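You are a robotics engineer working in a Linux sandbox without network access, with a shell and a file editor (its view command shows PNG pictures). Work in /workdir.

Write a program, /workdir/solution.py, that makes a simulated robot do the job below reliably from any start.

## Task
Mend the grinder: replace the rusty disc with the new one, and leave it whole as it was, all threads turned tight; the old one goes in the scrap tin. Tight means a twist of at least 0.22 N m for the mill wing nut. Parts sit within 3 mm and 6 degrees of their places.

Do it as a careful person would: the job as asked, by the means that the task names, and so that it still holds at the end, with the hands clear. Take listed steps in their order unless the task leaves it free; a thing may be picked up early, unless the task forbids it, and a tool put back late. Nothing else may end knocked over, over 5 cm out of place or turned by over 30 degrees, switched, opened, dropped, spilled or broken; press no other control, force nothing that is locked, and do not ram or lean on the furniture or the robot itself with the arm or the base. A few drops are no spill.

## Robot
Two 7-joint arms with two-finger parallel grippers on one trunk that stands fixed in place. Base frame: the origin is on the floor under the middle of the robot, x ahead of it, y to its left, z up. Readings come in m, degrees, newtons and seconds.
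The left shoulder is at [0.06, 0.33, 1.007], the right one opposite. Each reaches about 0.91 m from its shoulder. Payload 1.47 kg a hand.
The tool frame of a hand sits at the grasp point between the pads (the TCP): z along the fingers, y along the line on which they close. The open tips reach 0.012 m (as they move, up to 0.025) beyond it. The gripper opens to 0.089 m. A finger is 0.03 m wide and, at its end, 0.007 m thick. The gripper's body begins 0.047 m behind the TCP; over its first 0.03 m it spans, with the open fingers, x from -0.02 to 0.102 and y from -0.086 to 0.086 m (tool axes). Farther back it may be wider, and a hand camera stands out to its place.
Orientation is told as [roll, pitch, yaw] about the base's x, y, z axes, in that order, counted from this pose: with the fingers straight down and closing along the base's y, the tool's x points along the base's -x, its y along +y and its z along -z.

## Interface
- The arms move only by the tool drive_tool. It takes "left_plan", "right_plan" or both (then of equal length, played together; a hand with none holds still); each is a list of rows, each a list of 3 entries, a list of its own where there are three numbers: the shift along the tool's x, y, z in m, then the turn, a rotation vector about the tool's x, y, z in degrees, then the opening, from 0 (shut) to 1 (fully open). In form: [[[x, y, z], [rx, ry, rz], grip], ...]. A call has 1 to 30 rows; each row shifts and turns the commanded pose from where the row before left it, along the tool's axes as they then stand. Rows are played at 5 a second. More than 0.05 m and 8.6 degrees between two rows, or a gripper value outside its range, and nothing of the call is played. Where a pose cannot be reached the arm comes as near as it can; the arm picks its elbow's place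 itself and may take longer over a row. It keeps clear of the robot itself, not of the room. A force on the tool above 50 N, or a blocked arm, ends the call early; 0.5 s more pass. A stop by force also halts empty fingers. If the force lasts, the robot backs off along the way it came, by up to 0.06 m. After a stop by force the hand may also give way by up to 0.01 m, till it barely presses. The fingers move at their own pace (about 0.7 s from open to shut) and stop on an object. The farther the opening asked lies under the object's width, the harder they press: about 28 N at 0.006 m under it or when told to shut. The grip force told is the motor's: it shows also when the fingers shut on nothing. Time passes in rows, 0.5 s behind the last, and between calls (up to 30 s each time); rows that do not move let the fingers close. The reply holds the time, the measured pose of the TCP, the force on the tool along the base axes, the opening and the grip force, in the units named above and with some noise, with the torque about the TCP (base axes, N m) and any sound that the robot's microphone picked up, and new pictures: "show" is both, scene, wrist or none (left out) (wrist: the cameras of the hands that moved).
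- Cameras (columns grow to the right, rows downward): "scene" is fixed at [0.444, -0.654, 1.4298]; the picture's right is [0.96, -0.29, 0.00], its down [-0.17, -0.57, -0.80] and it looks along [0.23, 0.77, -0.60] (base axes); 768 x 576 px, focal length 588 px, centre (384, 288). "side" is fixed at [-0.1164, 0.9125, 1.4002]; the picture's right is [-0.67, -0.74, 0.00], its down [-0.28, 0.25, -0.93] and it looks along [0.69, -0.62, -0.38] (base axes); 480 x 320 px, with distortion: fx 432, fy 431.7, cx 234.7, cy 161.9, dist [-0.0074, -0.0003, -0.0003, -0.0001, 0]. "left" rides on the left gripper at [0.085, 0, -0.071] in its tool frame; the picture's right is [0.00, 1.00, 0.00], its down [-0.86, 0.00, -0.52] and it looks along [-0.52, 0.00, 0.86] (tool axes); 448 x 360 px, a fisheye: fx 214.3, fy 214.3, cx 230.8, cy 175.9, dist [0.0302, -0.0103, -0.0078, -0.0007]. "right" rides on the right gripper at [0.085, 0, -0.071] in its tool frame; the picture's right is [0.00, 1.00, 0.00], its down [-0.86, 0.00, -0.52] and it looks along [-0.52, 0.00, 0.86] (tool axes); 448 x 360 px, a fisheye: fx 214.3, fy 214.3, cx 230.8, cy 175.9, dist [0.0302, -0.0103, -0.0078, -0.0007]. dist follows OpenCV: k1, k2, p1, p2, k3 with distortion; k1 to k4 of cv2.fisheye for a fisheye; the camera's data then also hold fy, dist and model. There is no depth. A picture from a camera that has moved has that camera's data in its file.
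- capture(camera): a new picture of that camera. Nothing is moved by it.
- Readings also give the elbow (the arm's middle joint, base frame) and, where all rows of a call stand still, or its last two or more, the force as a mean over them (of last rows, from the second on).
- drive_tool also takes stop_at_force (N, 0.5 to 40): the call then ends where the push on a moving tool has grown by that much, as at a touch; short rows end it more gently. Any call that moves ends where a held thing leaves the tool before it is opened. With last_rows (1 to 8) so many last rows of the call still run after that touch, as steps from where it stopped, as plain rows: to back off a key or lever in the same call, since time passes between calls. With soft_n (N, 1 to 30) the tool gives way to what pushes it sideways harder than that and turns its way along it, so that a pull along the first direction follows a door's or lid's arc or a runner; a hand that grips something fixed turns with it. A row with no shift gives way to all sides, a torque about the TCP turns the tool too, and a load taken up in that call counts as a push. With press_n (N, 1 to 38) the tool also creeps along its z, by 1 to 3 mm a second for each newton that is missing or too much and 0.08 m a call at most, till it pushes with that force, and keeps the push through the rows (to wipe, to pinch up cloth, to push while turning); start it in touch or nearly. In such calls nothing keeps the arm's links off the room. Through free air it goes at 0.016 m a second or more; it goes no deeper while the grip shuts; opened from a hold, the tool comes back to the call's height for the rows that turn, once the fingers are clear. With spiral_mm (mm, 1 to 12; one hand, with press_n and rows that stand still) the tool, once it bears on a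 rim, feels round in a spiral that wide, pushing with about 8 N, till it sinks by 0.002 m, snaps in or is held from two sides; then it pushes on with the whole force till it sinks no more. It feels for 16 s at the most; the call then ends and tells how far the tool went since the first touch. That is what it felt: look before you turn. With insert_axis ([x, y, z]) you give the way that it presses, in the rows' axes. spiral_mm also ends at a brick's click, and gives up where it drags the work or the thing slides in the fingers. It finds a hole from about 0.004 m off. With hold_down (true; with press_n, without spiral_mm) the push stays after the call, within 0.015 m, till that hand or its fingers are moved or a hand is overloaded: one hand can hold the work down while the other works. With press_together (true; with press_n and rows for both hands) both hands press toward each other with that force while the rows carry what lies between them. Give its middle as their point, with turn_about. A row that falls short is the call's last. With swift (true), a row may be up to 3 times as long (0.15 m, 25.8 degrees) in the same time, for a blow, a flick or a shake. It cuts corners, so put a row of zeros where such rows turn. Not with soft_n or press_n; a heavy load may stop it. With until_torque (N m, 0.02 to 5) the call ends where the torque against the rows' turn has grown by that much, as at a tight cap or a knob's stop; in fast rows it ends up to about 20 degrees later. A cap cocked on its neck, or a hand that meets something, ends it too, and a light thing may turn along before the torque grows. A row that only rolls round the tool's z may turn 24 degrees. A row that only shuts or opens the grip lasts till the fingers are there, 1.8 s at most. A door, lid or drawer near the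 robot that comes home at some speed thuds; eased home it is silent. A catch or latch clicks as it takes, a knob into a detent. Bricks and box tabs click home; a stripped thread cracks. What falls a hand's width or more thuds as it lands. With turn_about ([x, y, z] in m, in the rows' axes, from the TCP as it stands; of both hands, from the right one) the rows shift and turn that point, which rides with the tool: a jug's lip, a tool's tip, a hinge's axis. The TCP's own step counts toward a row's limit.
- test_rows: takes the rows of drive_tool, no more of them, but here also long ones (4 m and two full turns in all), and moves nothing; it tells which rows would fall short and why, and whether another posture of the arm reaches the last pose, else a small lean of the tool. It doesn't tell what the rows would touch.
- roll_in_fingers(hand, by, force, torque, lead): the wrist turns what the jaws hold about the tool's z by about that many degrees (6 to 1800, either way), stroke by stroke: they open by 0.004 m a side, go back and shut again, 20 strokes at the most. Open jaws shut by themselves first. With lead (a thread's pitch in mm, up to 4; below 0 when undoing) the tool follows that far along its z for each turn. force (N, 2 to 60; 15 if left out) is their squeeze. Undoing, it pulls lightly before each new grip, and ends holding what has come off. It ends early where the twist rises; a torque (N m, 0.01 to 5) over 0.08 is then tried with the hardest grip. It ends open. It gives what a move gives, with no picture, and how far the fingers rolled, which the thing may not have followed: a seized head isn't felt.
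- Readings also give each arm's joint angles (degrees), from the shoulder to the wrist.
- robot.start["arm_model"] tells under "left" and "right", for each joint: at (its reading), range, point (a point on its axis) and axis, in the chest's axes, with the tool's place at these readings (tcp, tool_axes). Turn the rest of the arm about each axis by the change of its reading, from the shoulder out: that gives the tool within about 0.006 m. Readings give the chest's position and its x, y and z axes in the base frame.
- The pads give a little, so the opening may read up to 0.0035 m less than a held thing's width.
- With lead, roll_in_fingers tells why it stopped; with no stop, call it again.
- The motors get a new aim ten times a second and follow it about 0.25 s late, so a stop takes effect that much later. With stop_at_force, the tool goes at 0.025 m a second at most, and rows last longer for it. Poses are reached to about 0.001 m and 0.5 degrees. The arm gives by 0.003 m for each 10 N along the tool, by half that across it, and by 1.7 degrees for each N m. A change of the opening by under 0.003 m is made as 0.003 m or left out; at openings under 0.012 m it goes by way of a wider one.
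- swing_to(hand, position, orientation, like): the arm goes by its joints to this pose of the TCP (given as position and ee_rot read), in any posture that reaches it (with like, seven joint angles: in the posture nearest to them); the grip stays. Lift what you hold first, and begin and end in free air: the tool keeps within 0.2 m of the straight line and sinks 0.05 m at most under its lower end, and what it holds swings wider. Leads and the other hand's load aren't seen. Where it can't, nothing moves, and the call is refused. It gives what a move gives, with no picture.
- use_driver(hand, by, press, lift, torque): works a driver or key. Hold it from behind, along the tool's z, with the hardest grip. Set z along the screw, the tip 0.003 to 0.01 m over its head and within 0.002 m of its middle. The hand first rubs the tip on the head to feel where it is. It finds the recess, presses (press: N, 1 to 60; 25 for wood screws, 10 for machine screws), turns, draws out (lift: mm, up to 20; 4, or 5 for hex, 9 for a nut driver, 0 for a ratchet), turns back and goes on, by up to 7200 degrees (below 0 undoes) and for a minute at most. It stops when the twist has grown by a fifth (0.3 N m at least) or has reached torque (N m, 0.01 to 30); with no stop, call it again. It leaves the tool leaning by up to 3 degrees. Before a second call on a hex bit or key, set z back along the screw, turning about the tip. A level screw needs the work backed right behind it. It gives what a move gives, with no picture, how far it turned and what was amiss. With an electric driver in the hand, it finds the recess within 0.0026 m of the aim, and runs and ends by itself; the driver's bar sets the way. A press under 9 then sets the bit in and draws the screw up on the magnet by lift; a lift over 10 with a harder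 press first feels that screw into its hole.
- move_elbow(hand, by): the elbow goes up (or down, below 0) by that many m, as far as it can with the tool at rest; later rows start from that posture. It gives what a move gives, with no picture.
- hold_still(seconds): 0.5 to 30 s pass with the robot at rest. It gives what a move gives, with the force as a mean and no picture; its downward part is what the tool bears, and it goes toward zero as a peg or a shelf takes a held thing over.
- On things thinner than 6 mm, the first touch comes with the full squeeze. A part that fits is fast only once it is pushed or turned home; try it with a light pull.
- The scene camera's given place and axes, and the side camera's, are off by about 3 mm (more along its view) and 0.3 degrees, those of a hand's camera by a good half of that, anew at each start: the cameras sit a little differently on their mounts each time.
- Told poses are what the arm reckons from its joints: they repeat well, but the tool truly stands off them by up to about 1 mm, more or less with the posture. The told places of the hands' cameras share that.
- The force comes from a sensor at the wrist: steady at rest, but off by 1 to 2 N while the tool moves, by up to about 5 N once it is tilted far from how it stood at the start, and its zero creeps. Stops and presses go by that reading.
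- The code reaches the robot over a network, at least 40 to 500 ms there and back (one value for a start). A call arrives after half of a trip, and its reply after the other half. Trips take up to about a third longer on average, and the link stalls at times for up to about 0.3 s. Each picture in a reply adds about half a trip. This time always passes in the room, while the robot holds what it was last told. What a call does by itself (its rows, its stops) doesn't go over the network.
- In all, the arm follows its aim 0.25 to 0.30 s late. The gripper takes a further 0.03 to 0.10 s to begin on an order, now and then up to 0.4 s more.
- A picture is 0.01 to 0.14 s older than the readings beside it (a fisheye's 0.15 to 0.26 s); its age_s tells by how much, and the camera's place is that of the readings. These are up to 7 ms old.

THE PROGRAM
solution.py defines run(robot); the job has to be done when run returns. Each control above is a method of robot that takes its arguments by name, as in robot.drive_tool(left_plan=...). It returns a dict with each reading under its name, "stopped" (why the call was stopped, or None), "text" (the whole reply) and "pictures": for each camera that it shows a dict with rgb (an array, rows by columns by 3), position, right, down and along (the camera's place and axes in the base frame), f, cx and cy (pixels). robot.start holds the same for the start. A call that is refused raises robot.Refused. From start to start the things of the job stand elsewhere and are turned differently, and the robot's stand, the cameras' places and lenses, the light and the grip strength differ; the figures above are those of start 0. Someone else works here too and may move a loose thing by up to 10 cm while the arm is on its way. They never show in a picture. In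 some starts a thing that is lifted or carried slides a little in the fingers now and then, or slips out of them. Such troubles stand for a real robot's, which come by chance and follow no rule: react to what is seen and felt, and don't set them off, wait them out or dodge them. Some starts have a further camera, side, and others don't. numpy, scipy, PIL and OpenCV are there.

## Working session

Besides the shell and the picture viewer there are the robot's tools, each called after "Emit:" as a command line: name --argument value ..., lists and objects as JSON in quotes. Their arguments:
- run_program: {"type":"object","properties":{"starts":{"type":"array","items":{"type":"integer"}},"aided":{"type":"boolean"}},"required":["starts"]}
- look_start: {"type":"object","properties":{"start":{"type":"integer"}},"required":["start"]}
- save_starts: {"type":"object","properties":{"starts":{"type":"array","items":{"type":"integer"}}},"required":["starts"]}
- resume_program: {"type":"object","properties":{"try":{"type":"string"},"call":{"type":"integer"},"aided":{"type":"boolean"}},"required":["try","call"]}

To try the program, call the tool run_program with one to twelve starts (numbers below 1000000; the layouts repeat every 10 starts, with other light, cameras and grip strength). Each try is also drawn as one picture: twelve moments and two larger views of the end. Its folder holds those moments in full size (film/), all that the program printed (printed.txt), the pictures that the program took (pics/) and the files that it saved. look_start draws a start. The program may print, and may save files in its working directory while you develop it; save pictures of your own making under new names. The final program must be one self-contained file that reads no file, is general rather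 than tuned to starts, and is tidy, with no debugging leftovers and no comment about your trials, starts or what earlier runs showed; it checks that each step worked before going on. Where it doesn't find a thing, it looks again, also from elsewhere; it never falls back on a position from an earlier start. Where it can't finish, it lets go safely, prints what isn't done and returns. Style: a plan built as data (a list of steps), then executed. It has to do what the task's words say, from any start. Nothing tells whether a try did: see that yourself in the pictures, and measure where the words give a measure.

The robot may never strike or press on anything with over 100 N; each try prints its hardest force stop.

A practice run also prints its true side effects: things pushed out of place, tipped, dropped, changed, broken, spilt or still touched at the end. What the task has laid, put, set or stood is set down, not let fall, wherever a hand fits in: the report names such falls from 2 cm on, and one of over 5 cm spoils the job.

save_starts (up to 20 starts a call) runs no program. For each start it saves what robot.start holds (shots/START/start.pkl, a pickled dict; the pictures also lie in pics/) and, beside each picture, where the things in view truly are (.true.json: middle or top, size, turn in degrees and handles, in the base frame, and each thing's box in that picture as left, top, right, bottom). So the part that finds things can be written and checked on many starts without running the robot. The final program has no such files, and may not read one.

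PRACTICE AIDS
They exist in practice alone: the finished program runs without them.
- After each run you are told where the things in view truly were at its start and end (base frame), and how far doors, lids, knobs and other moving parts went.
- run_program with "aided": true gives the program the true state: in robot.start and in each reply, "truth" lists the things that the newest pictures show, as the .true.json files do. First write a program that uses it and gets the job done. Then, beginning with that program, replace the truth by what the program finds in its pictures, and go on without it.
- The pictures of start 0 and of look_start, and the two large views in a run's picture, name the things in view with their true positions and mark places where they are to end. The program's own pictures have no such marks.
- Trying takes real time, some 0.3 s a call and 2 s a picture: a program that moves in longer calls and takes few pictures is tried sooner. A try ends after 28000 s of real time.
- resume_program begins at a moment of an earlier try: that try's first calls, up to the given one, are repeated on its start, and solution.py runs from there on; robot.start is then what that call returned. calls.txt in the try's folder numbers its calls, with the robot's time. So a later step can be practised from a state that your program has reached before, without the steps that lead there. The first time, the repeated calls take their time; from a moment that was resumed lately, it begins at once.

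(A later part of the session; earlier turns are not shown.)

```bash
cd /workdir/dev; cat src/d.py
```

```text
# ---------------------------------------------------------------- arms

# A stance is [x, y, z, yaw, lean x, lean y] of a tool. Its yaw runs on past 180; the lean is where the fingers point.
FINGERS_DOWN = np.diag([-1.0, 1.0, -1.0])
FULL_OPENING = 0.089


def stance(p, yaw, lean=(0, 0)):
    return np.array([*p, yaw, *lean], float)


def raised(s, height, yaw=0.0):
    return s + [0, 0, height, yaw, 0, 0]


def pose_of(s):
    return Pose(s[:3], turn([s[5], -s[4], 0]) @ turn([0, 0, s[3]]) @ FINGERS_DOWN)


def stance_of(pose, near_yaw):
    fingers = pose.R[:, 2]
    lean = unit(fingers[:2]) * np.degrees(np.arctan2(norm(fingers[:2]), -fingers[2]))
    yaw = bearing((turn([-lean[1], lean[0], 0]) @ pose.R @ FINGERS_DOWN)[:, 0])
    return stance(pose.p, near_yaw + wrap(yaw - near_yaw), lean)


def camera_of(picture):
    return Pose(picture["position"], np.stack([picture[k] for k in ("right", "down", "along")], 1))


class Arm:
    """One arm with its gripper and camera. Rows count from the commanded stance, so that is kept as aim."""

    def __init__(self, robot, hand):
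        self.robot, self.hand = robot, hand
        self.side = 1 if hand == "left" else -1
        self.shoulder = np.array(robot.start["chest position"]) + (0.06, 0.33 * self.side, 0)
        self.read(robot.start)
        self.aim, self.opening = self.now.copy(), self.width
        self.tool_in_camera = camera_of(robot.start["pictures"][hand]).inverse() * self.tool
        self.mount = np.zeros(6)
        self.load, self.held = None, None  # the part in the jaws, and its pose in the tool's frame

    def read(self, reply):
        def reading(name):
            return np.array(reply[f"{self.hand}_{name}"], float)

        rotation = Rotation.from_euler("xyz", reading("ee_rot"), degrees=True).as_matrix()
        self.tool = Pose(reading("position"), rotation @ FINGERS_DOWN)
        self.width, self.force, self.twist = float(reading("width")), reading("wrist_force"), reading("wrist_torque")[2]
        self.joints = reading("joint angles")
        roll = self.side * self.joints[6]
        self.now = stance_of(self.tool, 180 * self.side + roll)
        self.yaw_range = self.now[3] - roll + np.array([-168, 168])

    def look(self):
        picture = self.robot.capture(camera=self.hand)["pictures"][self.hand]
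        told = camera_of(picture)
        return View(picture, told, told * self.tool_in_camera, self.width, self.mount)

    def outward(self, p):
        return unit(p[:2] - self.shoulder[:2])

    def easy_yaw(self, p):
        """The yaw at this place that leaves the wrist about in the middle of its range."""
        return 180 * self.side + bearing(self.outward(p))

    def spare_reach(self, s):
        """How much farther out the tool could go, with a margin."""
        fingers = pose_of(s).R[:, 2]
        flange = s[:3] - 0.247 * fingers - self.shoulder
        wrist = flange - 0.076 * unit(flange - (flange @ fingers) * fingers)
        return np.sqrt(max(0.6488 ** 2 - wrist[2] ** 2, 0)) - 0.008 - norm(wrist[:2])

    def leaned(self, s, direction=None):
        """The stance, leaned outward (or that way) just enough to be in reach."""
        step = np.r_[0, 0, 0, 0, self.outward(s) if direction is None else direction]
        return next((s + k * step for k in range(60) if self.spare_reach(s + k * step) >= 0), s + 60 * step)

    def drawn_in(self, s):
        """The stance, moved toward the shoulder just enough to be in reach."""
        return s + np.r_[min(self.spare_reach(s), 0) * self.outward(s), 0, 0, 0, 0]

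    def play(self, way, **options):
        """Drive through these stances, one to a row. Tells whether the move was stopped."""
        for first in range(0, len(way), 30):
            rows, last = [], pose_of(self.aim)
            for self.aim in way[first:first + 30]:
                step, last = last.inverse() * pose_of(self.aim), pose_of(self.aim)
                rows.append([step.p.tolist(), Rotation.from_matrix(step.R).as_rotvec(degrees=True).tolist(),
                             min(self.opening / FULL_OPENING, 1.0)])
            reply = self.robot.drive_tool(**{self.hand + "_plan": rows}, **options)
            self.read(reply)
            stopped = bool(reply["stopped"])
            miss = self.now - self.aim
            short = norm(miss[:3]) > (10 + norm(self.force)) * MM or norm(miss[3:]) > 5  # the arm gives under a load
            if stopped or short or "press_n" in options:
                self.aim = self.now.copy()
            if self.load and self.width < 0.01:
                part, self.load = self.load, None
                part.pose, part.lost = self.tool * self.held, True
                raise Setback(f"the {part.name} slipped out of the fingers")
            if stopped:
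                return True
            if short and "press_n" not in options:
                raise Setback(f"the {self.hand} arm fell short of its aim")
        return False

    def line(self, goal, start=None, step=0.035, angle=8.0):
        start = self.aim if start is None else start
        change = goal - start
        count = int(np.ceil(max(norm(change[:3]) / step, norm(change[3:]) / angle, 1e-9)))
        return [start + change * (k + 1) / count for k in range(count)]

    def go(self, *goals):
        """Move through free air by way of these stances: long turns on the spot, and slower on the way down."""
        way = [self.aim]
        for goal in goals:
            if abs(goal[3] - way[-1][3]) > 60:
                way += self.line(raised(way[-1], 0, goal[3] - way[-1][3]), way[-1], angle=22.5)
            way += self.line(goal, way[-1], step=0.018 if way[-1][2] - goal[2] > norm((goal - way[-1])[:2]) else 0.035)
        if self.play(way[1:] + way[-1:]):
            raise Setback(f"the {self.hand} arm met something on its way")
        miss = self.now - self.aim  # a small one is mostly chance, a large one is not
        self.aim = self.aim + miss * (1.0 if norm(miss[:3]) > 2.5 * MM else 0.4)

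    def feel(self, goal, force, step=0.004):
        """Move slowly toward a stance; tells whether a touch ended the move."""
        return self.play(self.line(goal, step=step), stop_at_force=force)

    def jaws(self, opening):
        self.opening = opening
        self.play([self.aim])

    def unwind(self):
        """Swing to the posture with the shoulder in the middle of its range; the tool ends where it is."""
        orientation = Rotation.from_matrix(self.tool.R @ FINGERS_DOWN).as_euler("xyz", degrees=True)
        self.read(self.robot.swing_to(hand=self.hand, position=self.tool.p.tolist(), orientation=orientation.tolist(),
                                      like=[0, -20, 0, 110, 0, 90, float(self.joints[6])]))
        self.aim = self.now.copy()

    def twist_at_rest(self):
        self.play([self.aim] * 2)
        return self.twist
```

```bash
cd /workdir/dev; sed -n 1,420p src/e.py
```

```text
# ---------------------------------------------------------------- the job

SPARE_OPENING = 0.018


class Grip:
    """A way to take a part: by the point z on its axis, at one of these yaws from the part's.

    Where room is short, the hand may lean, or stand off that point across the fingers.
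    """
    sidestep = 0.0

    def __init__(self, yaws, z, width, leans=range(-28, 29, 7), shifts=()):
        self.yaws, self.z, self.width, self.leans, self.shifts = np.array(yaws), z, width, leans, shifts
        self.hand = hand_shape(width + SPARE_OPENING, whole=True)

    def stance(self, shape, pose, yaw):
        return stance_of(pose * Pose(self.z * UP, turn([0, 0, yaw - pose.yaw]) @ FINGERS_DOWN), yaw)


class SideGrip(Grip):
    """The same for a fallen part. The finger tips go down to the board, and stand ahead of that point by so much."""

    def __init__(self, yaws, z, width, ahead=0.0, lean=0):
        super().__init__(yaws, z, width, leans=())
        self.ahead, self.lean = ahead, lean

    def stance(self, shape, pose, yaw):
        p = pose.put(self.z * UP) + self.ahead * np.cross(pose.R[:, 0], UP)
        p[2] = shape.bounds(pose)[0][2] + tip_length(self.width) + corner_dip(self.lean) + 0.5 * MM
        return stance(p, yaw, self.lean * turn([0, 0, yaw])[:2, 0])


class RimGrip(Grip):
    """For an upturned disc. It only just fits between the jaws, so they come down beside it and slide on."""
    sidestep = 0.035

    def stance(self, shape, pose, yaw):
        return stance(pose.put(self.z * UP), yaw)


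def side_grips(z, width, height):
    """Across its axis with its top toward the camera and its foot standing out of the jaws; or by its two ends."""
    return [SideGrip(yaws, z, width, 0.006) for yaws in ((90,), (75, 105))] + [SideGrip((0, 180), height / 2, height)]


ALL_ROUND = range(0, 360, 15)
BY_HUB = Grip((0, 180), 0.027, 0.0168, shifts=(-0.01, 0.01))
BY_WING_TIPS = Grip((90, 270), 0.028, 0.037, shifts=(-0.01, 0.01))
BY_BAR, BY_BOSS = Grip((0, 180), 0.026, 0.024), Grip(ALL_ROUND, 0.035, 0.0215)
# The best grip comes first.
GRIPS = {NUT: [BY_HUB, BY_WING_TIPS], YOKE: [BY_BAR, BY_BOSS], CUP: [Grip(ALL_ROUND, 0.027, 0.026)],
         DISC: [Grip(range(30, 360, 60), 0.037, 0.028)]}
SIDE_GRIPS = {NUT: side_grips(0.016, 0.0364, 0.0216), YOKE: side_grips(0.019, 0.0215, 0.034),
              CUP: side_grips(0.014, 0.026, 0.016), DISC: [RimGrip(ALL_ROUND, -0.002, 0.0865, leans=())]}
UPTURNED_GRIPS = {**SIDE_GRIPS, CUP: [SideGrip(ALL_ROUND, 0.008, 0.026, lean=18)]}


@dataclass(eq=False)
class Part:
    name: str
    shape: Shape
    material: str
    seat: Pose       # its place in the grinder
    entry: float     # how far above its seat it first meets the shaft or the studs
    symmetry: float  # the turn after which it looks the same
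    mounted: bool = True
    rise: float = 0.0  # how high it stands over its seat, when mounted
    pose: Pose = None  # where it was last seen, when not
    spot: Pose = None  # a place on the board that is kept free for it
    lost: bool = False

    @property
    def fallen(self):
        return not self.mounted and self.pose is not None and self.pose.tilt > 45

    @property
    def grips(self):
        if self.fallen:
            return (UPTURNED_GRIPS if self.pose.tilt > 150 else SIDE_GRIPS)[self.shape]
        return GRIPS[self.shape][:1] if self.mounted else GRIPS[self.shape]


@dataclass
class Grasp:
    stance: np.ndarray
    grip: Grip
    yaw: float      # the tool's, counted from the part's
    stretch: float  # the lean that it takes to reach so far
    room: float     # round the hand

    @property
    def cramped(self):
        return self.room < MIN_ROOM


def make_parts():
    def seat(z, x=0):
        return Pose((x * MM, 0, z * MM))

    parts = [
        Part("first wing nut", NUT, "steel", seat(126, -STUD_X), 0.016, 180),
        Part("second wing nut", NUT, "steel", seat(126, STUD_X), 0.016, 180),
        Part("yoke", YOKE, "red", seat(118), 0.024, 180),
        Part("thrust cup", CUP, "brass", seat(100), 0.006, 15),
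        Part("rusty disc", DISC, "rust", seat(79), 0.027, 60),
        Part("new disc", DISC, "steel", seat(79), 0.027, 60, mounted=False),
    ]
    return {part.name: part for part in parts}


LOOKOUTS = [stance((0.56, y, 1.03), 170, (25, 0)) for y in (0.16, 0.38, -0.02)]
GOOD_FIT = 0.55      # share of edge points met, from which a thing counts as seen
SURE_FIT = 0.72
GOOD_TINT = 0.38     # the same for the share of its pixels that have its tint
SURE_RANGE = 0.35    # a lost part that is seen from farther off gets a second look
SAFE_HEIGHT = 0.195  # of the TCP over the board: a held part clears the grinder
LOW_HEIGHT = 0.085   # the same, for everything else on the board
HOVER = 0.032        # over a grasp, for a close look
PAST_WINGS = 0.05    # the opening at which the jaws turn round a wing nut
MAX_LEAN = 15
STEEP = 68           # the lean at which a part that was taken on its side stands well enough to fall upright
MIN_ROOM, AMPLE_ROOM = 2 * MM, 20 * MM
SEATED = 4 * MM
PITCH = 1.25 * MM
THREAD = 8 * MM      # how far a nut runs from its first thread to its seat
SNUG, TIGHT = 0.14, 0.34  # N m; the latter has a margin over the 0.22 asked for
BOARD_THICKNESS = 0.01
TIN_SIZE, TIN_FLOOR, TIN_RIM = np.array([0.15, 0.13]), 0.004, 0.022


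class Job:
    def __init__(self, robot):
        self.arms = self.left, self.right = Arm(robot, "left"), Arm(robot, "right")
        self.parts = make_parts()
        self.grinder = self.home = self.board = self.tin = None
        self.blocked = []  # points where something unknown was felt
        self.failed = []   # grasps of loose parts that didn't work
        self.scrapped = False

    # ------------------------------------------------------------ what is where

    @property
    def level(self):
        return self.grinder.p[2]

    def place_of(self, part):
        return (self.grinder * part.seat).moved(part.rise * UP) if part.mounted else part.pose

    def assembly(self):
        return [(BODY, Pose())] + [(p.shape, p.seat.moved(p.rise * UP)) for p in self.parts.values() if p.mounted]

    def loose_parts(self):
        return [p for p in self.parts.values() if not (p.mounted or p.lost or (p.material == "rust" and self.scrapped))]

    def solids(self, but=None, view=None):
        """Everything known as [(shape, pose)], apart from one thing; a held part only for a view of it."""
        loads = [arm.load for arm in self.arms]
        solids = [] if but is BODY else [(BODY, self.grinder)]
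        solids += [(p.shape, self.place_of(p)) for p in self.parts.values()
                   if p is not but and p not in loads and not p.lost and self.place_of(p)]
        if view:
            solids += [(arm.load.shape, arm.tool * arm.held) for arm in self.arms if arm.load and arm.load is not but]
        return solids

    def obstacles(self, but):
        """Points on everything but this part."""
        solids = self.solids(but) + [(TIN, self.tin)] * (self.tin is not None)
        return np.vstack([pose.put(shape.points) for shape, pose in solids] + self.blocked)

    def on_board(self, p):
        """How far inside the board's edge a point is."""
        return cv2.pointPolygonTest(self.board, (float(p[0]), float(p[1])), True)

    def in_tin(self, p, margin=0.0):
        return self.tin is not None and np.all(np.abs(self.tin.inverse().put(p)[:2]) < TIN_SIZE / 2 - margin)

    def on_top(self, p):
        """Whether a point is as high as the grinder's plate or yoke."""
        return p[2] > self.level + 0.06

    def perches(self):
        """Places on top of the grinder where a small part may come to lie."""
        mounted = [part.shape for part in self.parts.values() if part.mounted]
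        on_yoke = [(x, 0, 126) for x in (-50, -25, 25, 50) if YOKE in mounted]
        return self.grinder.put(MM * np.array([*circle(30, 86 if DISC in mounted else 79, n=8), *on_yoke]))

    def floors(self, p):
        """The levels at which a thing may lie here."""
        if self.on_top(p):
            return [p[2]]
        if self.in_tin(p):
            return [self.level + TIN_FLOOR]
        return [self.level] + [self.level - BOARD_THICKNESS] * (self.on_board(p) < 0.01)

    def other(self, arm):
        return self.right if arm is self.left else self.left

    # ------------------------------------------------------------ seeing

    def spot_grinder(self, view):
        """Find the whole grinder by its red yoke; how large it looks tells how far it is."""
        eye = view.camera.p
        for patch, length, _ in view.patches("red", eye[2] - 0.25, bridge=25)[:3]:
            tops = [eye + (patch.p - eye) * shown / length for shown in np.arange(0.11, 0.172, 0.004)]
            poses = [Pose(top - 0.124 * UP, yaw=patch.yaw + angle) for top in tops for angle in (-2, 2, 178, 182)]
            pose = view.match(BODY, poses, grid(0.016, 0.0025))
            pose, share = fit([view], self.assembly(), pose, ANY_HEIGHT, reaches=(5, 4, 3, 2, 2))
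            if share > GOOD_FIT:
                self.grinder = pose
                return True
        return False

    def sight_grinder(self, view, radius=0.006):
        others = self.solids(BODY, view)
        pose = view.match(BODY, turned(self.grinder, np.arange(-radius, radius * 1.01, 0.006) * 500),
                          grid(radius, max(0.0015, radius / 40)), others)
        pose, share = fit_one(view, BODY, pose, LEVEL, [(s, pose * at) for s, at in self.assembly()[1:]] + others)
        seen = share > GOOD_FIT and view.in_sight(pose.put(BODY.points), []).mean() > 0.3
        if seen:
            self.grinder = pose
        return seen

    def sight_mounted(self, view, part):
        """Look for a part on its shaft or studs; notes how high it stands, and how a nut's wings are turned."""
        others, seat = self.solids(part, view), self.grinder * part.seat
        poses = turned(seat, range(0, 180, 6)) if part.shape is NUT else [seat]
        pose = view.match(part.shape, poses, np.outer(np.arange(-MM, part.entry + 2 * MM, MM), UP), others)
        pose, share = fit_one(view, part.shape, pose, (0.3, 0.3, 3, 0, 0, 0 if part.shape is CUP else 5), others)
        fits = part.shape is CUP or share > (SURE_FIT if part.lost and part.shape is NUT else GOOD_FIT)
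        if not fits or view.tinted(part.shape, pose, part.material)[0] < GOOD_TINT:  # the cup's edges are too faint
            return False
        if part.shape is NUT:
            part.seat = Pose(part.seat.p, yaw=pose.yaw - self.grinder.yaw)
        rise = pose.p[2] - seat.p[2]
        part.mounted, part.lost, part.rise = True, False, rise if rise > SEATED else 0.0
        return True

    def fit_loose(self, view, part, seed, others):
        """The best fit of a part that rests near the seed in one of its ways: its score and its pose."""
        best = (0.0, seed)
        for z, (shape, rest) in product(self.floors(seed.p), RESTS[part.shape]):
            propped = 0 < rest.tilt < 45
            if best[0] > SURE_FIT and (propped or (shape is DISC and rest.tilt)):
                continue
            angles = np.arange(0, 360, 10) if rest.tilt else np.arange(0, part.symmetry, 6)
            if shape is YOKE:
                angles = np.add.outer((0, 180) if rest.tilt else 0, range(-6, 7, 3)).ravel()
            poses = [Pose((*seed.p[:2], z), yaw=seed.yaw + angle) * rest for angle in angles]
            pose = view.match(shape, poses, grid(0.015, 0.0015), others)
            play = PROPPED if propped else LEVEL if view.mount.any() else NEAR_LEVEL
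            pose, share = fit_one(view, shape, pose, play, others)
            points = pose.put(shape.points)
            apart = min(other.gap(at.inverse().put([points.mean(0)])) for other, at in others) > 2 * MM
            if apart and view.in_sight(points, others).mean() > 0.6:
                on, around = view.tinted(shape, pose, part.material)  # a piece of some larger thing may fit as well
                doubt = max(0.6 - on, 0) if self.on_top(pose.p) else around * (1 if part.lost else 0.5)
                score = share - doubt - 0.04 * bool(rest.tilt)
                if shape is CUP:  # its outline fits either way up, so its hollow decides
                    score += 0.22 * max(pose.R[:, 2] @ unit(pose.p - view.camera.p), 0)
                if score > best[0] and (part.shape is NUT or on > GOOD_TINT):
                    best = score, pose.moved((z - shape.bounds(pose)[0][2]) * UP)
        return best

    def sight_loose(self, view, part):
        """Look for a part off the grinder, first where it was, then wherever its tint shows."""
        others = self.solids(part, view)
        size = np.ptp(part.shape.points, axis=0)
        thin, bridge = {DISC: (6, 3), YOKE: (3, 25), CUP: (3, 3), NUT: (2, 5)}[part.shape]
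        patches = view.patches(part.material, self.level + size[2] / 2, others, thin, bridge)
        seeds = [seed for seed, length, _ in patches if 0.35 < length / size[0] < 1.6 and self.on_board(seed.p) > -0.15]
        if part.pose:
            low, high = part.shape.bounds(part.pose)
            last = Pose((*(low + high)[:2] / 2, self.level if part.lost else low[2]), yaw=part.pose.yaw)
            seeds = [last] + sorted(seeds[:10], key=lambda seed: norm(seed.p - last.p))
        score, pose = GOOD_FIT, None
        for seed in seeds[:8]:
            if score < SURE_FIT:
                score, pose = max((score, pose), self.fit_loose(view, part, seed, others), key=itemgetter(0))
        if pose:
            part.pose, part.mounted, part.lost = pose, False, False
        return pose is not None

    def sight_perched(self, views, part):
        """Look for a part on top of the grinder. There is much there that looks like it, so all views have to agree."""
        others, found = self.solids(part), [(0.0, None)]
        for view, p in product(views, self.perches()):
            score, pose = self.fit_loose(view, part, Pose(p), others)
            if score > GOOD_FIT:
                shape = min(RESTS[part.shape], key=lambda rest: abs(rest[1].tilt - pose.tilt))[0]
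                found.append(fit(views, [(shape, Pose())], pose, LEVEL, others)[::-1])
        share, pose = max(found, key=itemgetter(0))
        if share > GOOD_FIT:
            part.pose, part.lost = pose, False
        return share > GOOD_FIT

    def sight_part(self, view, part):
        """Look for a part where it is thought to be; a lost one may have fallen onto its seat, if that is open."""
        covered = any(p.mounted and p.shape is not NUT and p.seat.p[2] >= part.seat.p[2] for p in self.parts.values())
        if part.mounted or (part.lost and not covered):
            if self.sight_grinder(view) and self.sight_mounted(view, part):
                return True
        return not part.mounted and self.sight_loose(view, part)

    def sight_tin(self, view):
        others = self.solids(view=view)
        for patch, length, _ in view.patches("blue", self.level + TIN_RIM, bridge=15)[:2]:
            seeds = turned(Pose((*patch.p[:2], self.level), yaw=patch.yaw), (-4, 0, 4, 86, 90, 94))
            pose = view.match(TIN, seeds + [self.tin] * (self.tin is not None), grid(0.04, 0.003), others)
            pose, share = fit_one(view, TIN, pose, NEAR_LEVEL, others)
            if length > 0.08 and share > 0.8 and view.in_sight(pose.put(TIN.points), others).mean() > 0.35:
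                self.tin = Pose((*pose.p[:2], self.level), pose.R)
                return True
        return False

    def sight_held(self, arm, view):
        """Measure how the part lies in the jaws.

        On a small part a slide down the fingers looks like a shift across them; if large, it is taken for a slide.
        """
        shape, axes, before = arm.load.shape, view.tool.R, view.tool * arm.held
        poses = turned(before, {NUT: range(-24, 25, 6), YOKE: (-3, 0, 3)}.get(shape, [0]))
        turns = {CUP: (0.3, 0, 0), NUT: (0.3, 1, 8), YOKE: (0.3, 1, 2), DISC: (0.3, 1, 0.3)}[shape]

        def measure(across, down):
            shifts = np.meshgrid(across * np.linspace(-1, 1, 9), np.linspace(-4, 4, 11), down * np.linspace(0, 2, 5))
            pose = view.match(shape, poses, np.stack(shifts, -1).reshape(-1, 3) * MM @ axes.T)
            return fit_one(view, shape, pose, (across, 1.5, down, *turns), axes=axes)

        small = shape in (CUP, NUT)
        pose, share = measure(3, 0.1 if small else 3)
        if small and (share < 0.7 or abs((pose.p - before.p) @ axes[:, 0]) > 1.8 * MM):
            slid, slid_share = measure(0.3, 3)
            if slid_share > share - 0.05:
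                pose, share = slid, slid_share
        if share > GOOD_FIT:
            arm.held = view.tool.inverse() * pose
        return share > GOOD_FIT

    def over(self, arm, place, yaw=0):
        """A stance from which to look down on a place."""
        p = np.r_[place.p[:2], self.level + SAFE_HEIGHT]
        return arm.drawn_in(stance(p, arm.easy_yaw(p) + yaw))

    def search(self, arm, name, sight, last_place=None):
        """Look from one place after another till sight(view) finds the thing."""
        spots = [self.over(arm, last_place, yaw) for yaw in (0, 100, -100) if last_place]
        for spot in spots + [s * (1, arm.side, 1, arm.side, 1, 1) for s in LOOKOUTS]:
            self.travel(arm, spot)
            if sight(arm.look()):
                return
        raise Setback(f"the {name} is nowhere to be seen")

    def look_round(self):
        """Three views of the grinder, from all round."""
        arm, views = self.left, []
        over = self.grinder.p + (SAFE_HEIGHT + 0.005) * UP
        for yaw in arm.easy_yaw(over) + np.array([-100, 0, 100]):
            self.travel(arm, arm.drawn_in(stance(over, yaw)))
            views.append(arm.look())
        return views

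    def find_grinder(self):
        """Look for the grinder afresh. Where someone else has put it, that is its place from now on."""
        before = self.grinder
        self.search(self.left, "grinder", lambda view: self.sight_grinder(view, 0.11), before)
        if self.home is not None and norm(self.grinder.p - before.p) > 0.02:
            self.home = self.home.moved(self.grinder.p - before.p, (0, 0, self.grinder.yaw - before.yaw))

    def find_part(self, part):
        """Look for a part round its last place and from afar, then on top of the grinder, then under it."""
        def sight(view):
            seen = self.sight_part(view, part)
            if seen and not part.mounted and norm(part.pose.p - view.camera.p) > SURE_RANGE:
                glimpse, part.lost = part.pose, True
                self.travel(arm, self.over(arm, glimpse))
                seen = self.sight_loose(arm.look(), part) and norm(part.pose.p - glimpse.p) < 0.04
            if not seen:
                part.pose, part.lost = place, True
            return seen

        place = self.place_of(part)
        if part.mounted:
            self.find_grinder()
        part.pose, part.mounted, part.lost = place, False, True
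        arm = self.left if place.p[1] > -0.05 else self.right
        try:
            self.search(arm, part.name, sight, place)
        except Setback:
            if norm(place.p[:2] - self.grinder.p[:2]) > 0.3:
                raise
            if not (part.shape in (NUT, CUP) and self.sight_perched(self.look_round(), part)):
                self.slide_away_from(part)
                self.search(arm, part.name, sight, place)

    # ------------------------------------------------------------ moving about

    def rest(self, arm):
        home = stance((0.38, 0.38 * arm.side, 1.06), np.clip(arm.aim[3], *(150 * np.array([-1, 1]) + 180 * arm.side)))
        if norm(arm.aim[:3] - home[:3]) > 0.02:
            self.travel(arm, home)

    def travel(self, arm, goal):
        """Go up, across and down, no higher than what stands on the way calls for. Steep leans change aloft."""
        if goal[0] > 0.45:
            self.rest(self.other(arm))
        start = arm.aim
        if self.grinder is None or (norm(goal[:2] - start[:2]) < 0.01 and norm(goal[3:] - start[3:]) < 10):
            return arm.go(goal)
        near = norm(along(start[:2], goal[:2], 0.01) - self.grinder.p[:2]).min() < 0.23
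        z = self.level + (SAFE_HEIGHT if near or max(norm(start[4:]), norm(goal[4:])) > 45 else LOW_HEIGHT)

        def way_up(s):
            high = arm.drawn_in(raised(s, z - s[2])) if s[2] < z else s
            return [high, arm.drawn_in(stance(high[:3], high[3]))] if norm(s[4:]) > 45 else [high]

        arm.go(*way_up(start), *way_up(goal)[::-1], goal)

    def clearance(self, hand, s, points):
        """The room round the hand on its way down to this stance, and from whatever stands beyond the board."""
```

```bash
cd /workdir/dev; sed -n 421,900p src/e.py
```

```text
        tool = pose_of(s)
        corners = np.maximum(tool.put(np.vstack(hand.hulls[-4:-1]))[:, :2], (self.grinder.p[0], -np.inf))
        near = np.vstack([points[norm(points[:, :2] - s[:2]) < 0.16 + 0.003 * norm(s[4:])], s[:3] - UP])
        lowered = np.vstack([near - drop * UP for drop in (0, 0.03, 0.06, 0.09, 0.12)])
        return min(hand.gap(tool.inverse().put(lowered)), 0.07 + min(map(self.on_board, corners)), AMPLE_ROOM)

    def grasps(self, arm, part):
        """All grasps of a part that are in reach, each with the effort it takes: lean, a turned wrist, a poor grip."""
        pose = self.place_of(part)
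        easy = arm.easy_yaw(pose.p)
        for rank, grip in enumerate(part.grips):
            yaws = easy + wrap(pose.yaw + grip.yaws - easy)
            leans, shifts = ((), ()) if part.mounted else (grip.leans, grip.shifts)
            for yaw in yaws[np.abs(yaws - easy) < 160]:
                plain, forward = grip.stance(part.shape, pose, yaw), turn([0, 0, yaw])[:2, 0]
                outward = forward * np.sign(forward @ arm.outward(plain))
                stretch = norm(arm.leaned(plain, outward) - plain)
                for lean, shift in product((stretch, *leans), (0, *shifts)):
                    s = plain + np.r_[shift * forward, corner_dip(lean), 0, lean * outward]
                    if (lean, shift) == (stretch, 0) or arm.spare_reach(s) > 0:
                        effort = abs(lean) + abs(yaw - easy) / 60 + 20 * rank + 25 * bool(shift)
                        yield effort, Grasp(s, grip, yaw - pose.yaw, stretch, AMPLE_ROOM)

    def grasp_for(self, arm, part, planned=None):
        """The best grasp of a part: with little effort, room round the hand and little change of plan."""
        points = self.obstacles(part)
        points = points[points[:, 2] > part.shape.bounds(self.place_of(part))[0][2] + 3 * MM]  # not what it lies on
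        best, least_cost = None, np.inf
        for cost, grasp in sorted(self.grasps(arm, part), key=itemgetter(0)):
            cost += norm(grasp.stance[3:] - planned.stance[3:]) / 3 if planned else 0
            cost += 50 * sum(grasp.grip is bad.grip and abs(grasp.stance[3] - bad.stance[3]) < 20
                             for bad in self.failed if norm(grasp.stance[:3] - bad.stance[:3]) < 0.02)
            if cost < least_cost:
                if not part.mounted:
                    grasp.room = self.clearance(grasp.grip.hand, grasp.stance, points)
                cost += np.interp(grasp.room, (-0.01, 0.99 * MIN_ROOM, MIN_ROOM, AMPLE_ROOM), (400, 120, 18, 0))
                if cost < least_cost:
                    best, least_cost = grasp, cost
        return best

    def landing(self, arm, part):
        """How a part is set down with the tool at yaw 0: its pose, and the holds [(hand, tool)] that need room there.

        A fallen part is tipped toward upright if the hold allows it: onto its side, and from there onto its foot.
        """
        best = (SIDE_GRIPS if part.fallen and arm.load is part else GRIPS)[part.shape][0]

        def best_hold(pose):
            return best.hand, pose_of(best.stance(part.shape, pose, pose.yaw + best.yaws[0]))

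        if arm.load is not part:
            rest = Pose(yaw=-best.yaws[0])
            return rest, [best_hold(rest)]
        if part.fallen:
            tipping = STEEP if part.pose.tilt < 105 else min(STEEP, part.pose.tilt - 85)
            lean = -tipping if abs(arm.held.R[1, 2]) < 0.7 and part.shape is not DISC else 0
            rest = part.shape.resting(pose_of(stance((0, 0, 0), 0, (lean, 0))).R @ arm.held.R)
        else:
            rest = Pose(yaw=-stance_of(arm.held.inverse(), 0)[3])
        holds = [(hand_shape(arm.width + SPARE_OPENING, whole=True), rest * arm.held.inverse())]
        return rest, holds + [best_hold(rest)] * (rest.tilt > 45)

    def free_spot(self, arm, part, wish):
        """A pose on bare board for a part, as near to the wish as there is room, and the tool's yaw there."""
        kept = [p.spot.put(p.shape.points) for p in self.parts.values() if p.spot and p is not part]
        seats = [(self.grinder * p.seat).put(p.shape.points) for p in self.parts.values()]
        points = np.vstack([self.obstacles(part), *seats, *kept])
        nearest, (rest, holds) = cKDTree(points[:, :2]), self.landing(arm, part)
        places = [p for p in self.grinder.p + grid(0.6, 0.01) if self.on_board(p) > 0.025 and not self.in_tin(p)
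                  and arm.spare_reach(stance(p + LOW_HEIGHT * UP, 0)) > 0]
        for gap, edge, room in ((0.015 if part.shape is DISC else 0.036, 0.008, 0.015), (0.012, -0.01, 0.015),
                                (0.006, -0.025, 0.006)):
            for p in sorted(places, key=lambda p: norm(p[:2] - wish[:2])):
                easy = arm.easy_yaw(p)
                for yaw in easy + np.array([0, 30, -30, 60, -60, 90, -90]):
                    spot = Pose(p, yaw=yaw)
                    outline = (spot * rest).put(part.shape.points)[:, :2]
                    if nearest.query(outline)[0].min() > gap and min(map(self.on_board, outline)) > edge:
                        stances = [(hand, stance_of(spot * tool, yaw)) for hand, tool in holds]
                        if all(abs(s[3] - easy) < 155 and arm.spare_reach(s) > 0
                               and self.clearance(hand, s, points) > room for hand, s in stances):
                            return spot * rest, yaw
        raise Setback(f"there is no free place for the {part.name}")

    def carrying_to(self, arm, pose, near_yaw):
        """The stance that brings the held part to this pose, or to one that looks the same."""
        options = [stance_of(alike * arm.held.inverse(), near_yaw)
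                   for alike in turned(pose, np.arange(0, 360, arm.load.symmetry))]
        return min(options, key=lambda s: abs(s[3] - near_yaw))

    # ------------------------------------------------------------ taking and leaving parts

    def reach_for(self, arm, part):
        """Look at the part from close by, then put the open jaws round it."""
        planned = self.grasp_for(arm, part)
        for _ in range(6):
            if planned.cramped and self.make_room(arm, part, planned):
                planned = self.grasp_for(arm, part)
                continue
            arm.opening = planned.grip.width + SPARE_OPENING
            self.travel(arm, arm.drawn_in(raised(planned.stance, HOVER)))
            seen = self.sight_part(arm.look(), part)
            if not seen:
                self.find_part(part)
            grasp = self.grasp_for(arm, part, planned)
            change = grasp.stance - planned.stance
            if (seen and grasp.grip is planned.grip and (planned.cramped or not grasp.cramped)
                    and norm(change[:2]) < 0.012 and norm(change[3:]) < 25):
                break
            planned = grasp
        else:
            raise Setback(f"the hand doesn't get at the {part.name}")
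        beside = grasp.stance + np.r_[grasp.grip.sidestep * pose_of(grasp.stance).R[:2, 0], 0, 0, 0, 0]
        arm.go(raised(beside, HOVER if grasp.cramped else 0.025))
        stopped = arm.feel(beside, 4) or (grasp.grip.sidestep and arm.feel(grasp.stance, 8))
        if stopped and (arm.now[2] > grasp.stance[2] + 2.5 * MM or norm((arm.now - grasp.stance)[:2]) > 0.008):
            self.failed += [grasp] * (not part.mounted)
            raise Setback(f"the fingers met something beside the {part.name}")
        return grasp

    def take(self, arm, part, grasp):
        """Shut the jaws on a part and lift it free."""
        if arm.opening:
            arm.jaws(0)
        if abs(arm.width - grasp.grip.width) > 0.003:
            self.failed += [grasp] * (not part.mounted)
            raise Setback(f"the fingers missed the {part.name}")
        part.pose = self.place_of(part)
        held = arm.tool.inverse() * part.pose.moved(rotvec=(0, 0, arm.now[3] - grasp.yaw - part.pose.yaw))
        arm.load, arm.held = part, held.moved((0, -held.put(grasp.grip.z * UP)[1], 0))
        mounted, part.mounted = part.mounted, False
        if arm.feel(raised(arm.aim, 0.005 + max(part.entry - part.rise, 0) * mounted), 10):
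            part.mounted = mounted
            self.let_go(arm)
            raise Setback(f"the {part.name} doesn't come free")

    def pick(self, arm, part):
        """Get a part into the jaws, upright: a nut is run off its stud, and what has fallen over is stood up first."""
        for _ in range(6):
            if arm.load is not part:
                grasp = self.reach_for(arm, part)
                if part.mounted and part.shape is NUT and part.rise < THREAD + SEATED:
                    self.unscrew(part, grasp)
                self.take(arm, part, grasp)
            if part.pose.tilt < 5 or (part.shape is DISC and part.fallen):
                return
            self.set_down(arm, self.parking)
        raise Setback(f"the {part.name} doesn't stay upright")

    def let_go(self, arm):
        """Open the jaws and draw the hand back over the part."""
        if arm.load:
            arm.load.pose, arm.load = arm.tool * arm.held, None
        if not arm.opening:
            arm.jaws(arm.width + SPARE_OPENING)
        arm.go(arm.drawn_in(raised(arm.aim, HOVER)))

    def set_down(self, arm, wish):
        part = arm.load
        pose, yaw = self.free_spot(arm, part, wish)
        part.spot = None
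        self.travel(arm, raised(self.carrying_to(arm, pose, yaw), 0.025))
        if not part.fallen:
            self.sight_held(arm, arm.look())
        goal = self.carrying_to(arm, pose, arm.aim[3])
        arm.go(raised(goal, 0.022))
        if not arm.feel(raised(goal, -0.008), 2.5) or arm.now[2] > goal[2] + (0.018 if part.fallen else 0.007):
            self.blocked.append(pose.put(part.shape.points))
            raise Setback(f"the {part.name} didn't meet the board")
        self.let_go(arm)
        if not self.sight_loose(arm.look(), part):
            self.find_part(part)

    def bring_to(self, arm, part):
        """If the part lies too far for this arm, have the other one put it nearer."""
        other = self.other(arm)
        if arm.load is part:
            return
        if other.load is part or self.grasp_for(arm, part).stretch > max(MAX_LEAN, self.grasp_for(other, part).stretch):
            self.pick(other, part)
            self.set_down(other, arm.shoulder)

    def insert(self, part, depth):
        """Put a part on its shaft or studs, till it rests this high over its seat."""
        arm, home = self.left, depth + min(part.entry - depth - 0.003, 0.006)
        if not arm.load:
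            self.draw_near()
        self.bring_to(arm, part)
        self.pick(arm, part)
        if part.fallen:
            raise Setback(f"the {part.name} is upside down, and too wide to be turned over")

        def over_seat(height):
            near_yaw = 180 if part.symmetry == 180 else self.grinder.yaw % 360 - 90
            return self.carrying_to(arm, (self.grinder * Pose(part.seat.p)).moved(height * UP), near_yaw)

        def rise():
            return (arm.tool * arm.held).p[2] - self.level - part.seat.p[2]

        for _ in range(3):
            if arm.spare_reach(over_seat(part.entry + 0.004)) < -0.005:
                self.set_down(arm, self.parking)
                raise Setback(f"the {part.name} couldn't be brought over its seat")
            self.travel(arm, arm.drawn_in(over_seat(part.entry + 0.012)))
            part.pose = arm.tool * arm.held
            view = arm.look()
            if not self.sight_held(arm, view):
                self.set_down(arm, self.parking)
                raise Setback(f"the {part.name} lay askew in the fingers")
            if not self.sight_grinder(view):
                self.find_grinder()
                continue
            arm.go(over_seat(part.entry + 0.004))
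            arm.feel(over_seat(depth - 0.004), 3.5)
            if rise() > home:
                arm.play([arm.aim] * 3, press_n=6, spiral_mm=3)
            if rise() < home:
                part.mounted, part.rise = True, depth
                return self.let_go(arm)
            arm.feel(raised(arm.aim, part.entry + 0.005 - rise()), 10)
        raise Setback(f"the {part.name} doesn't go on")

    def confirm_seated(self, part):
        if not self.sight_part(self.left.look(), part):
            self.find_part(part)
        if not part.mounted or part.rise:
            raise Setback(f"the {part.name} doesn't sit in its place")

    def slide_grinder(self, shift, angle=0.0):
        """Take the whole grinder by its yoke, or else by its disc, and slide it over the board."""
        arm = self.left
        handles = [part for part in self.parts.values() if part.mounted and part.shape in (YOKE, DISC)]
        if not handles:
            raise Setback("the grinder has nothing on it to pull it by")
        start = self.reach_for(arm, handles[0]).stance
        arm.jaws(0)
        arm.feel(arm.drawn_in(start + np.r_[shift + 0.002 * unit(shift), 0, angle, 0, 0]), 25)
        self.grinder = self.grinder.moved(np.r_[arm.now[:2] - start[:2], 0], (0, 0, arm.now[3] - start[3]))
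        arm.play([arm.now])  # takes the strain off the arm
        self.let_go(arm)
        if not self.sight_grinder(arm.look()):
            self.find_grinder()

    def make_room(self, arm, part, grasp):
        """Move what is in the way of a grasp, be it the grinder or a loose part. Tells whether anything was moved."""
        def in_the_way(solids):
            points = np.vstack([pose.put(shape.points) for shape, pose in solids])
            return self.clearance(grasp.grip.hand, grasp.stance, points) < MIN_ROOM

        if not self.on_top(grasp.stance) and in_the_way((shape, self.grinder * at) for shape, at in self.assembly()):
            self.slide_away_from(part)
            return True
        for other in self.loose_parts():
            if other is not part and in_the_way([(other.shape, other.pose)]) and not self.grasp_for(arm, other).cramped:
                self.pick(arm, other)
                self.set_down(arm, self.parking)
                return True
        return False

    def slide_away_from(self, part):
        """Slide the grinder away from a part that lies too close to it, or may lie hidden under it."""
        things = [(p.shape, p.pose) for p in self.loose_parts()] + [(TIN, self.tin)]
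        body = self.grinder.put(BODY.points)

        def gaps(shift):
            back = self.grinder.moved(shift).inverse()
            return np.array([BODY.gap((back * pose).put(shape.points)) for shape, pose in things])

        def distance(shift):
            to_body = norm((body + shift - part.pose.p)[:, :2])
            return to_body.min() + to_body.mean()

        least = np.minimum(gaps(0 * UP), 0.015) - MM
        for shift in sorted(grid(0.08, 0.01), key=distance, reverse=True):
            p = self.grinder.p + shift
            if (distance(shift) > distance(0) + 0.02 and norm(p - self.home.p) < 0.14 and p[0] < self.home.p[0] + 0.01
                    and self.on_board(p) > 0.06 and self.left.spare_reach(stance(p + 0.15 * UP, 0)) > 0
                    and all(np.all(gaps(k * shift) > least) for k in np.linspace(1, 0.1, 10))):
                return self.slide_grinder(shift[:2])
        raise Setback(f"the grinder can't be slid clear of the {part.name}")

    def stroke(self, axis, yaw, angle, **options):
        """Turn a wing nut from this yaw on, following its thread. axis is the TCP's place, and is kept true."""
        arm = self.left
        start = stance(axis, yaw)
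        if abs(arm.aim[3] - yaw) > 5:
            arm.jaws(PAST_WINGS)
            arm.go(start)
        if arm.opening:
            arm.jaws(0)
        if abs(arm.width - BY_HUB.width) > 0.004:
            raise Setback("the fingers lost the wing nut")
        stopped = arm.play(arm.line(raised(start, PITCH * angle / 360, angle), angle=22.5), **options)
        axis += np.r_[0.1 * MM * np.clip(arm.force[:2], -5, 5), PITCH * (arm.now[3] - yaw) / 360]
        return stopped

    def lifts_off(self):
        """Pull lightly on the held nut. Rubbing on its stud may end a pull too, so go on as long as it rises."""
        arm = self.left
        for _ in range(5):
            before = arm.now[2]
            if not arm.feel(raised(arm.aim, 0.004), 2, step=0.001):
                break
            if arm.now[2] < before + 0.6 * MM:
                return False
        return True

    def unscrew(self, nut, grasp):
        """Run a nut off its stud. One that fell onto its first thread is locked there till it has been turned on."""
        arm, axis, yaw = self.left, grasp.stance[:3].copy(), grasp.stance[3]
        seated = self.level + nut.seat.p[2] + BY_HUB.z
        locked = nut.rise > THREAD / 2
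        for count in range(26):
            low, high = arm.yaw_range
            axis[2] = min(axis[2], seated + THREAD + MM)
            if locked:
                self.stroke(axis, yaw + 180 * (yaw - 45 < low), -45, until_torque=SNUG)
                yaw = arm.now[3]
            yaw -= 180 * (yaw - 180 > low)
            guard = {"until_torque": SNUG} if count or nut.rise else {}
            locked = self.stroke(axis, yaw, min(180, high - yaw), **guard)
            yaw, nut.rise = arm.now[3], axis[2] - seated
            if nut.rise > 0.8 * THREAD and self.lifts_off():
                nut.rise = arm.now[2] - seated
                return
        raise Setback(f"the {nut.name} doesn't come off its thread")

    def tighten(self, axis):
        """Turn a snug nut on by small steps, feeling the twist at rest after each. Tells whether it came tight."""
        arm = self.left
        yaw = arm.aim[3] + 180 * (arm.aim[3] - arm.yaw_range[0] < 85)
        for _ in range(25):
            self.stroke(axis, yaw, -3)
            yaw = arm.aim[3]
            if arm.twist > TIGHT and np.median([arm.twist, arm.twist_at_rest(), arm.twist_at_rest()]) > TIGHT:
                return True
        return False

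    # ------------------------------------------------------------ the steps

    def survey(self):
        def sight(view):
            if self.spot_grinder(view):
                self.board = board_outline(view, self.grinder, self.solids())
            if self.board is not None:
                self.sight_loose(view, disc)
                self.sight_tin(view)
            return self.board is not None

        disc = self.parts["new disc"]
        self.search(self.left, "grinder", sight)
        if not disc.pose:
            self.search(self.left, disc.name, lambda view: self.sight_loose(view, disc))
        if not self.tin:
            self.search(self.right, "scrap tin", self.sight_tin)

    def measure(self):
        """Views from all round tell how the camera sits on the hand; a touch on the knob tells the height."""
        arm, views = self.left, self.look_round()
        if not all(self.sight_grinder(view, 0.012) for view in (views[0], views[2], views[1])):
            self.search(arm, "grinder", self.spot_grinder)
            raise Setback("the grinder isn't where it was seen")
        self.grinder, share = fit(views, self.assembly(), self.grinder, ANY_HEIGHT, reaches=(8, 6, 4, 3, 2, 2),
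                                  mount_play=MOUNT_PLAY)
        if share < GOOD_FIT:
            raise Setback("the views of the grinder don't agree")
        touch = arm.leaned(stance(self.grinder.p + (KNOB_TOP * MM + tip_length(0)) * UP, arm.aim[3]))
        arm.opening = 0
        arm.go(raised(touch, 0.02), raised(touch, 0.012))
        if not arm.feel(raised(touch, -0.009), 2, step=0.0015):
            raise Setback("the fingers didn't meet the grinder's knob")
        error = arm.now[2] - touch[2]
        arm.mount[2] -= error / MM
        self.grinder = self.home = self.grinder.moved(error * UP)
        arm.go(raised(touch, 0.015))

    def draw_near(self):
        """Slide the grinder toward the arm as far as it takes to work on both nuts from straight above."""
        for _ in range(3):
            studs = self.grinder.put([(x * MM, 0, SAFE_HEIGHT + 0.005) for x in (-STUD_X, STUD_X)])
            spare, far = min(((self.left.spare_reach(stance(p, 0)), p) for p in studs), key=itemgetter(0))
            if spare > -0.003:
                return
            self.slide_grinder((spare - 0.005) * self.left.outward(far))
        raise Setback("the grinder stays out of reach")

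    @property
    def parking(self):
        return self.grinder.p + (-0.05, 0.2, 0)

    def keep_spots(self):
        """Share out the bare board, the large parts first."""
        if self.arm_for_tin() is self.right:
            disc = self.parts["rusty disc"]
            disc.spot = self.free_spot(self.left, disc, self.right.shoulder)[0]
        yoke = self.parts["yoke"]
        yoke.spot = self.free_spot(self.left, yoke, self.parking)[0]

    def take_off(self, name):
        part = self.parts[name]
        if part.mounted:
            self.draw_near()
        self.bring_to(self.left, part)
        self.pick(self.left, part)
        self.set_down(self.left, self.parking)

    def take_off_old_disc(self):
        arm, disc = self.left, self.parts["rusty disc"]
        if disc.mounted:
            self.pick(arm, disc)
        if self.arm_for_tin() is arm:
            self.scrap()
        else:
            self.pick(arm, disc)
            self.set_down(arm, self.right.shoulder)

    def put_on(self, name):
        part = self.parts[name]
        if not part.mounted or part.rise:
            self.insert(part, 0)
        self.confirm_seated(part)

    def screw_on(self, name):
        arm, nut = self.left, self.parts[name]
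        if not nut.mounted or nut.rise > THREAD + SEATED:
            self.insert(nut, THREAD)
        grasp = self.reach_for(arm, nut)
        if not nut.mounted:
            raise Setback(f"the {name} fell off its stud")
        axis, yaw = grasp.stance[:3].copy(), grasp.stance[3]
        for _ in range(22):
            low, high = arm.yaw_range
            yaw += 180 * (yaw + 180 < high)
            axis[2] = max(axis[2], self.level + nut.seat.p[2] + BY_HUB.z)
            if self.stroke(axis, yaw, -min(180, yaw - low), until_torque=SNUG) and self.tighten(axis):
                break
            yaw = arm.now[3]
        else:
            raise Setback(f"the {name} doesn't come tight")
        self.let_go(arm)
        self.confirm_seated(nut)

    def put_back(self):
        for _ in range(3):
            shift, angle = (self.home.p - self.grinder.p)[:2], wrap(self.home.yaw - self.grinder.yaw)
            if norm(shift) < 0.015 and abs(angle) < 12:
                return
            self.slide_grinder(shift, angle)
        raise Setback("the grinder doesn't go back to its place")

    def over_tin(self, arm):
        p = self.tin.p + (TIN_FLOOR + GRIPS[DISC][0].z) * UP
        return arm.leaned(stance(p - np.r_[0.005 * arm.outward(p), 0], arm.easy_yaw(p)))

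    def arm_for_tin(self):
        left, right = (norm(self.over_tin(arm)[4:]) for arm in self.arms)
        return self.left if left <= max(10, right) else self.right

    def scrap(self):
        disc = self.parts["rusty disc"]
        if self.scrapped:
            return
        arm = self.arm_for_tin()
        self.bring_to(arm, disc)
        self.pick(arm, disc)
        for _ in range(4):
            planned = self.over_tin(arm)
            self.travel(arm, arm.drawn_in(raised(planned, 0.06)))
            view = arm.look()
            if not self.sight_tin(view):
                self.search(arm, "scrap tin", self.sight_tin, self.tin)
            elif norm(self.over_tin(arm)[:2] - planned[:2]) < 0.015:
                break
        else:
            raise Setback("the scrap tin doesn't keep its place")
        self.sight_held(arm, view)
        goal = self.over_tin(arm)
        goal[:2] += self.tin.p[:2] - 0.005 * arm.outward(goal) - (pose_of(goal) * arm.held).p[:2]
        goal[2] += self.level + TIN_FLOOR - (pose_of(goal) * arm.held).put(DISC.points)[:, 2].min()
        arm.go(arm.drawn_in(raised(goal, 0.03)))
```

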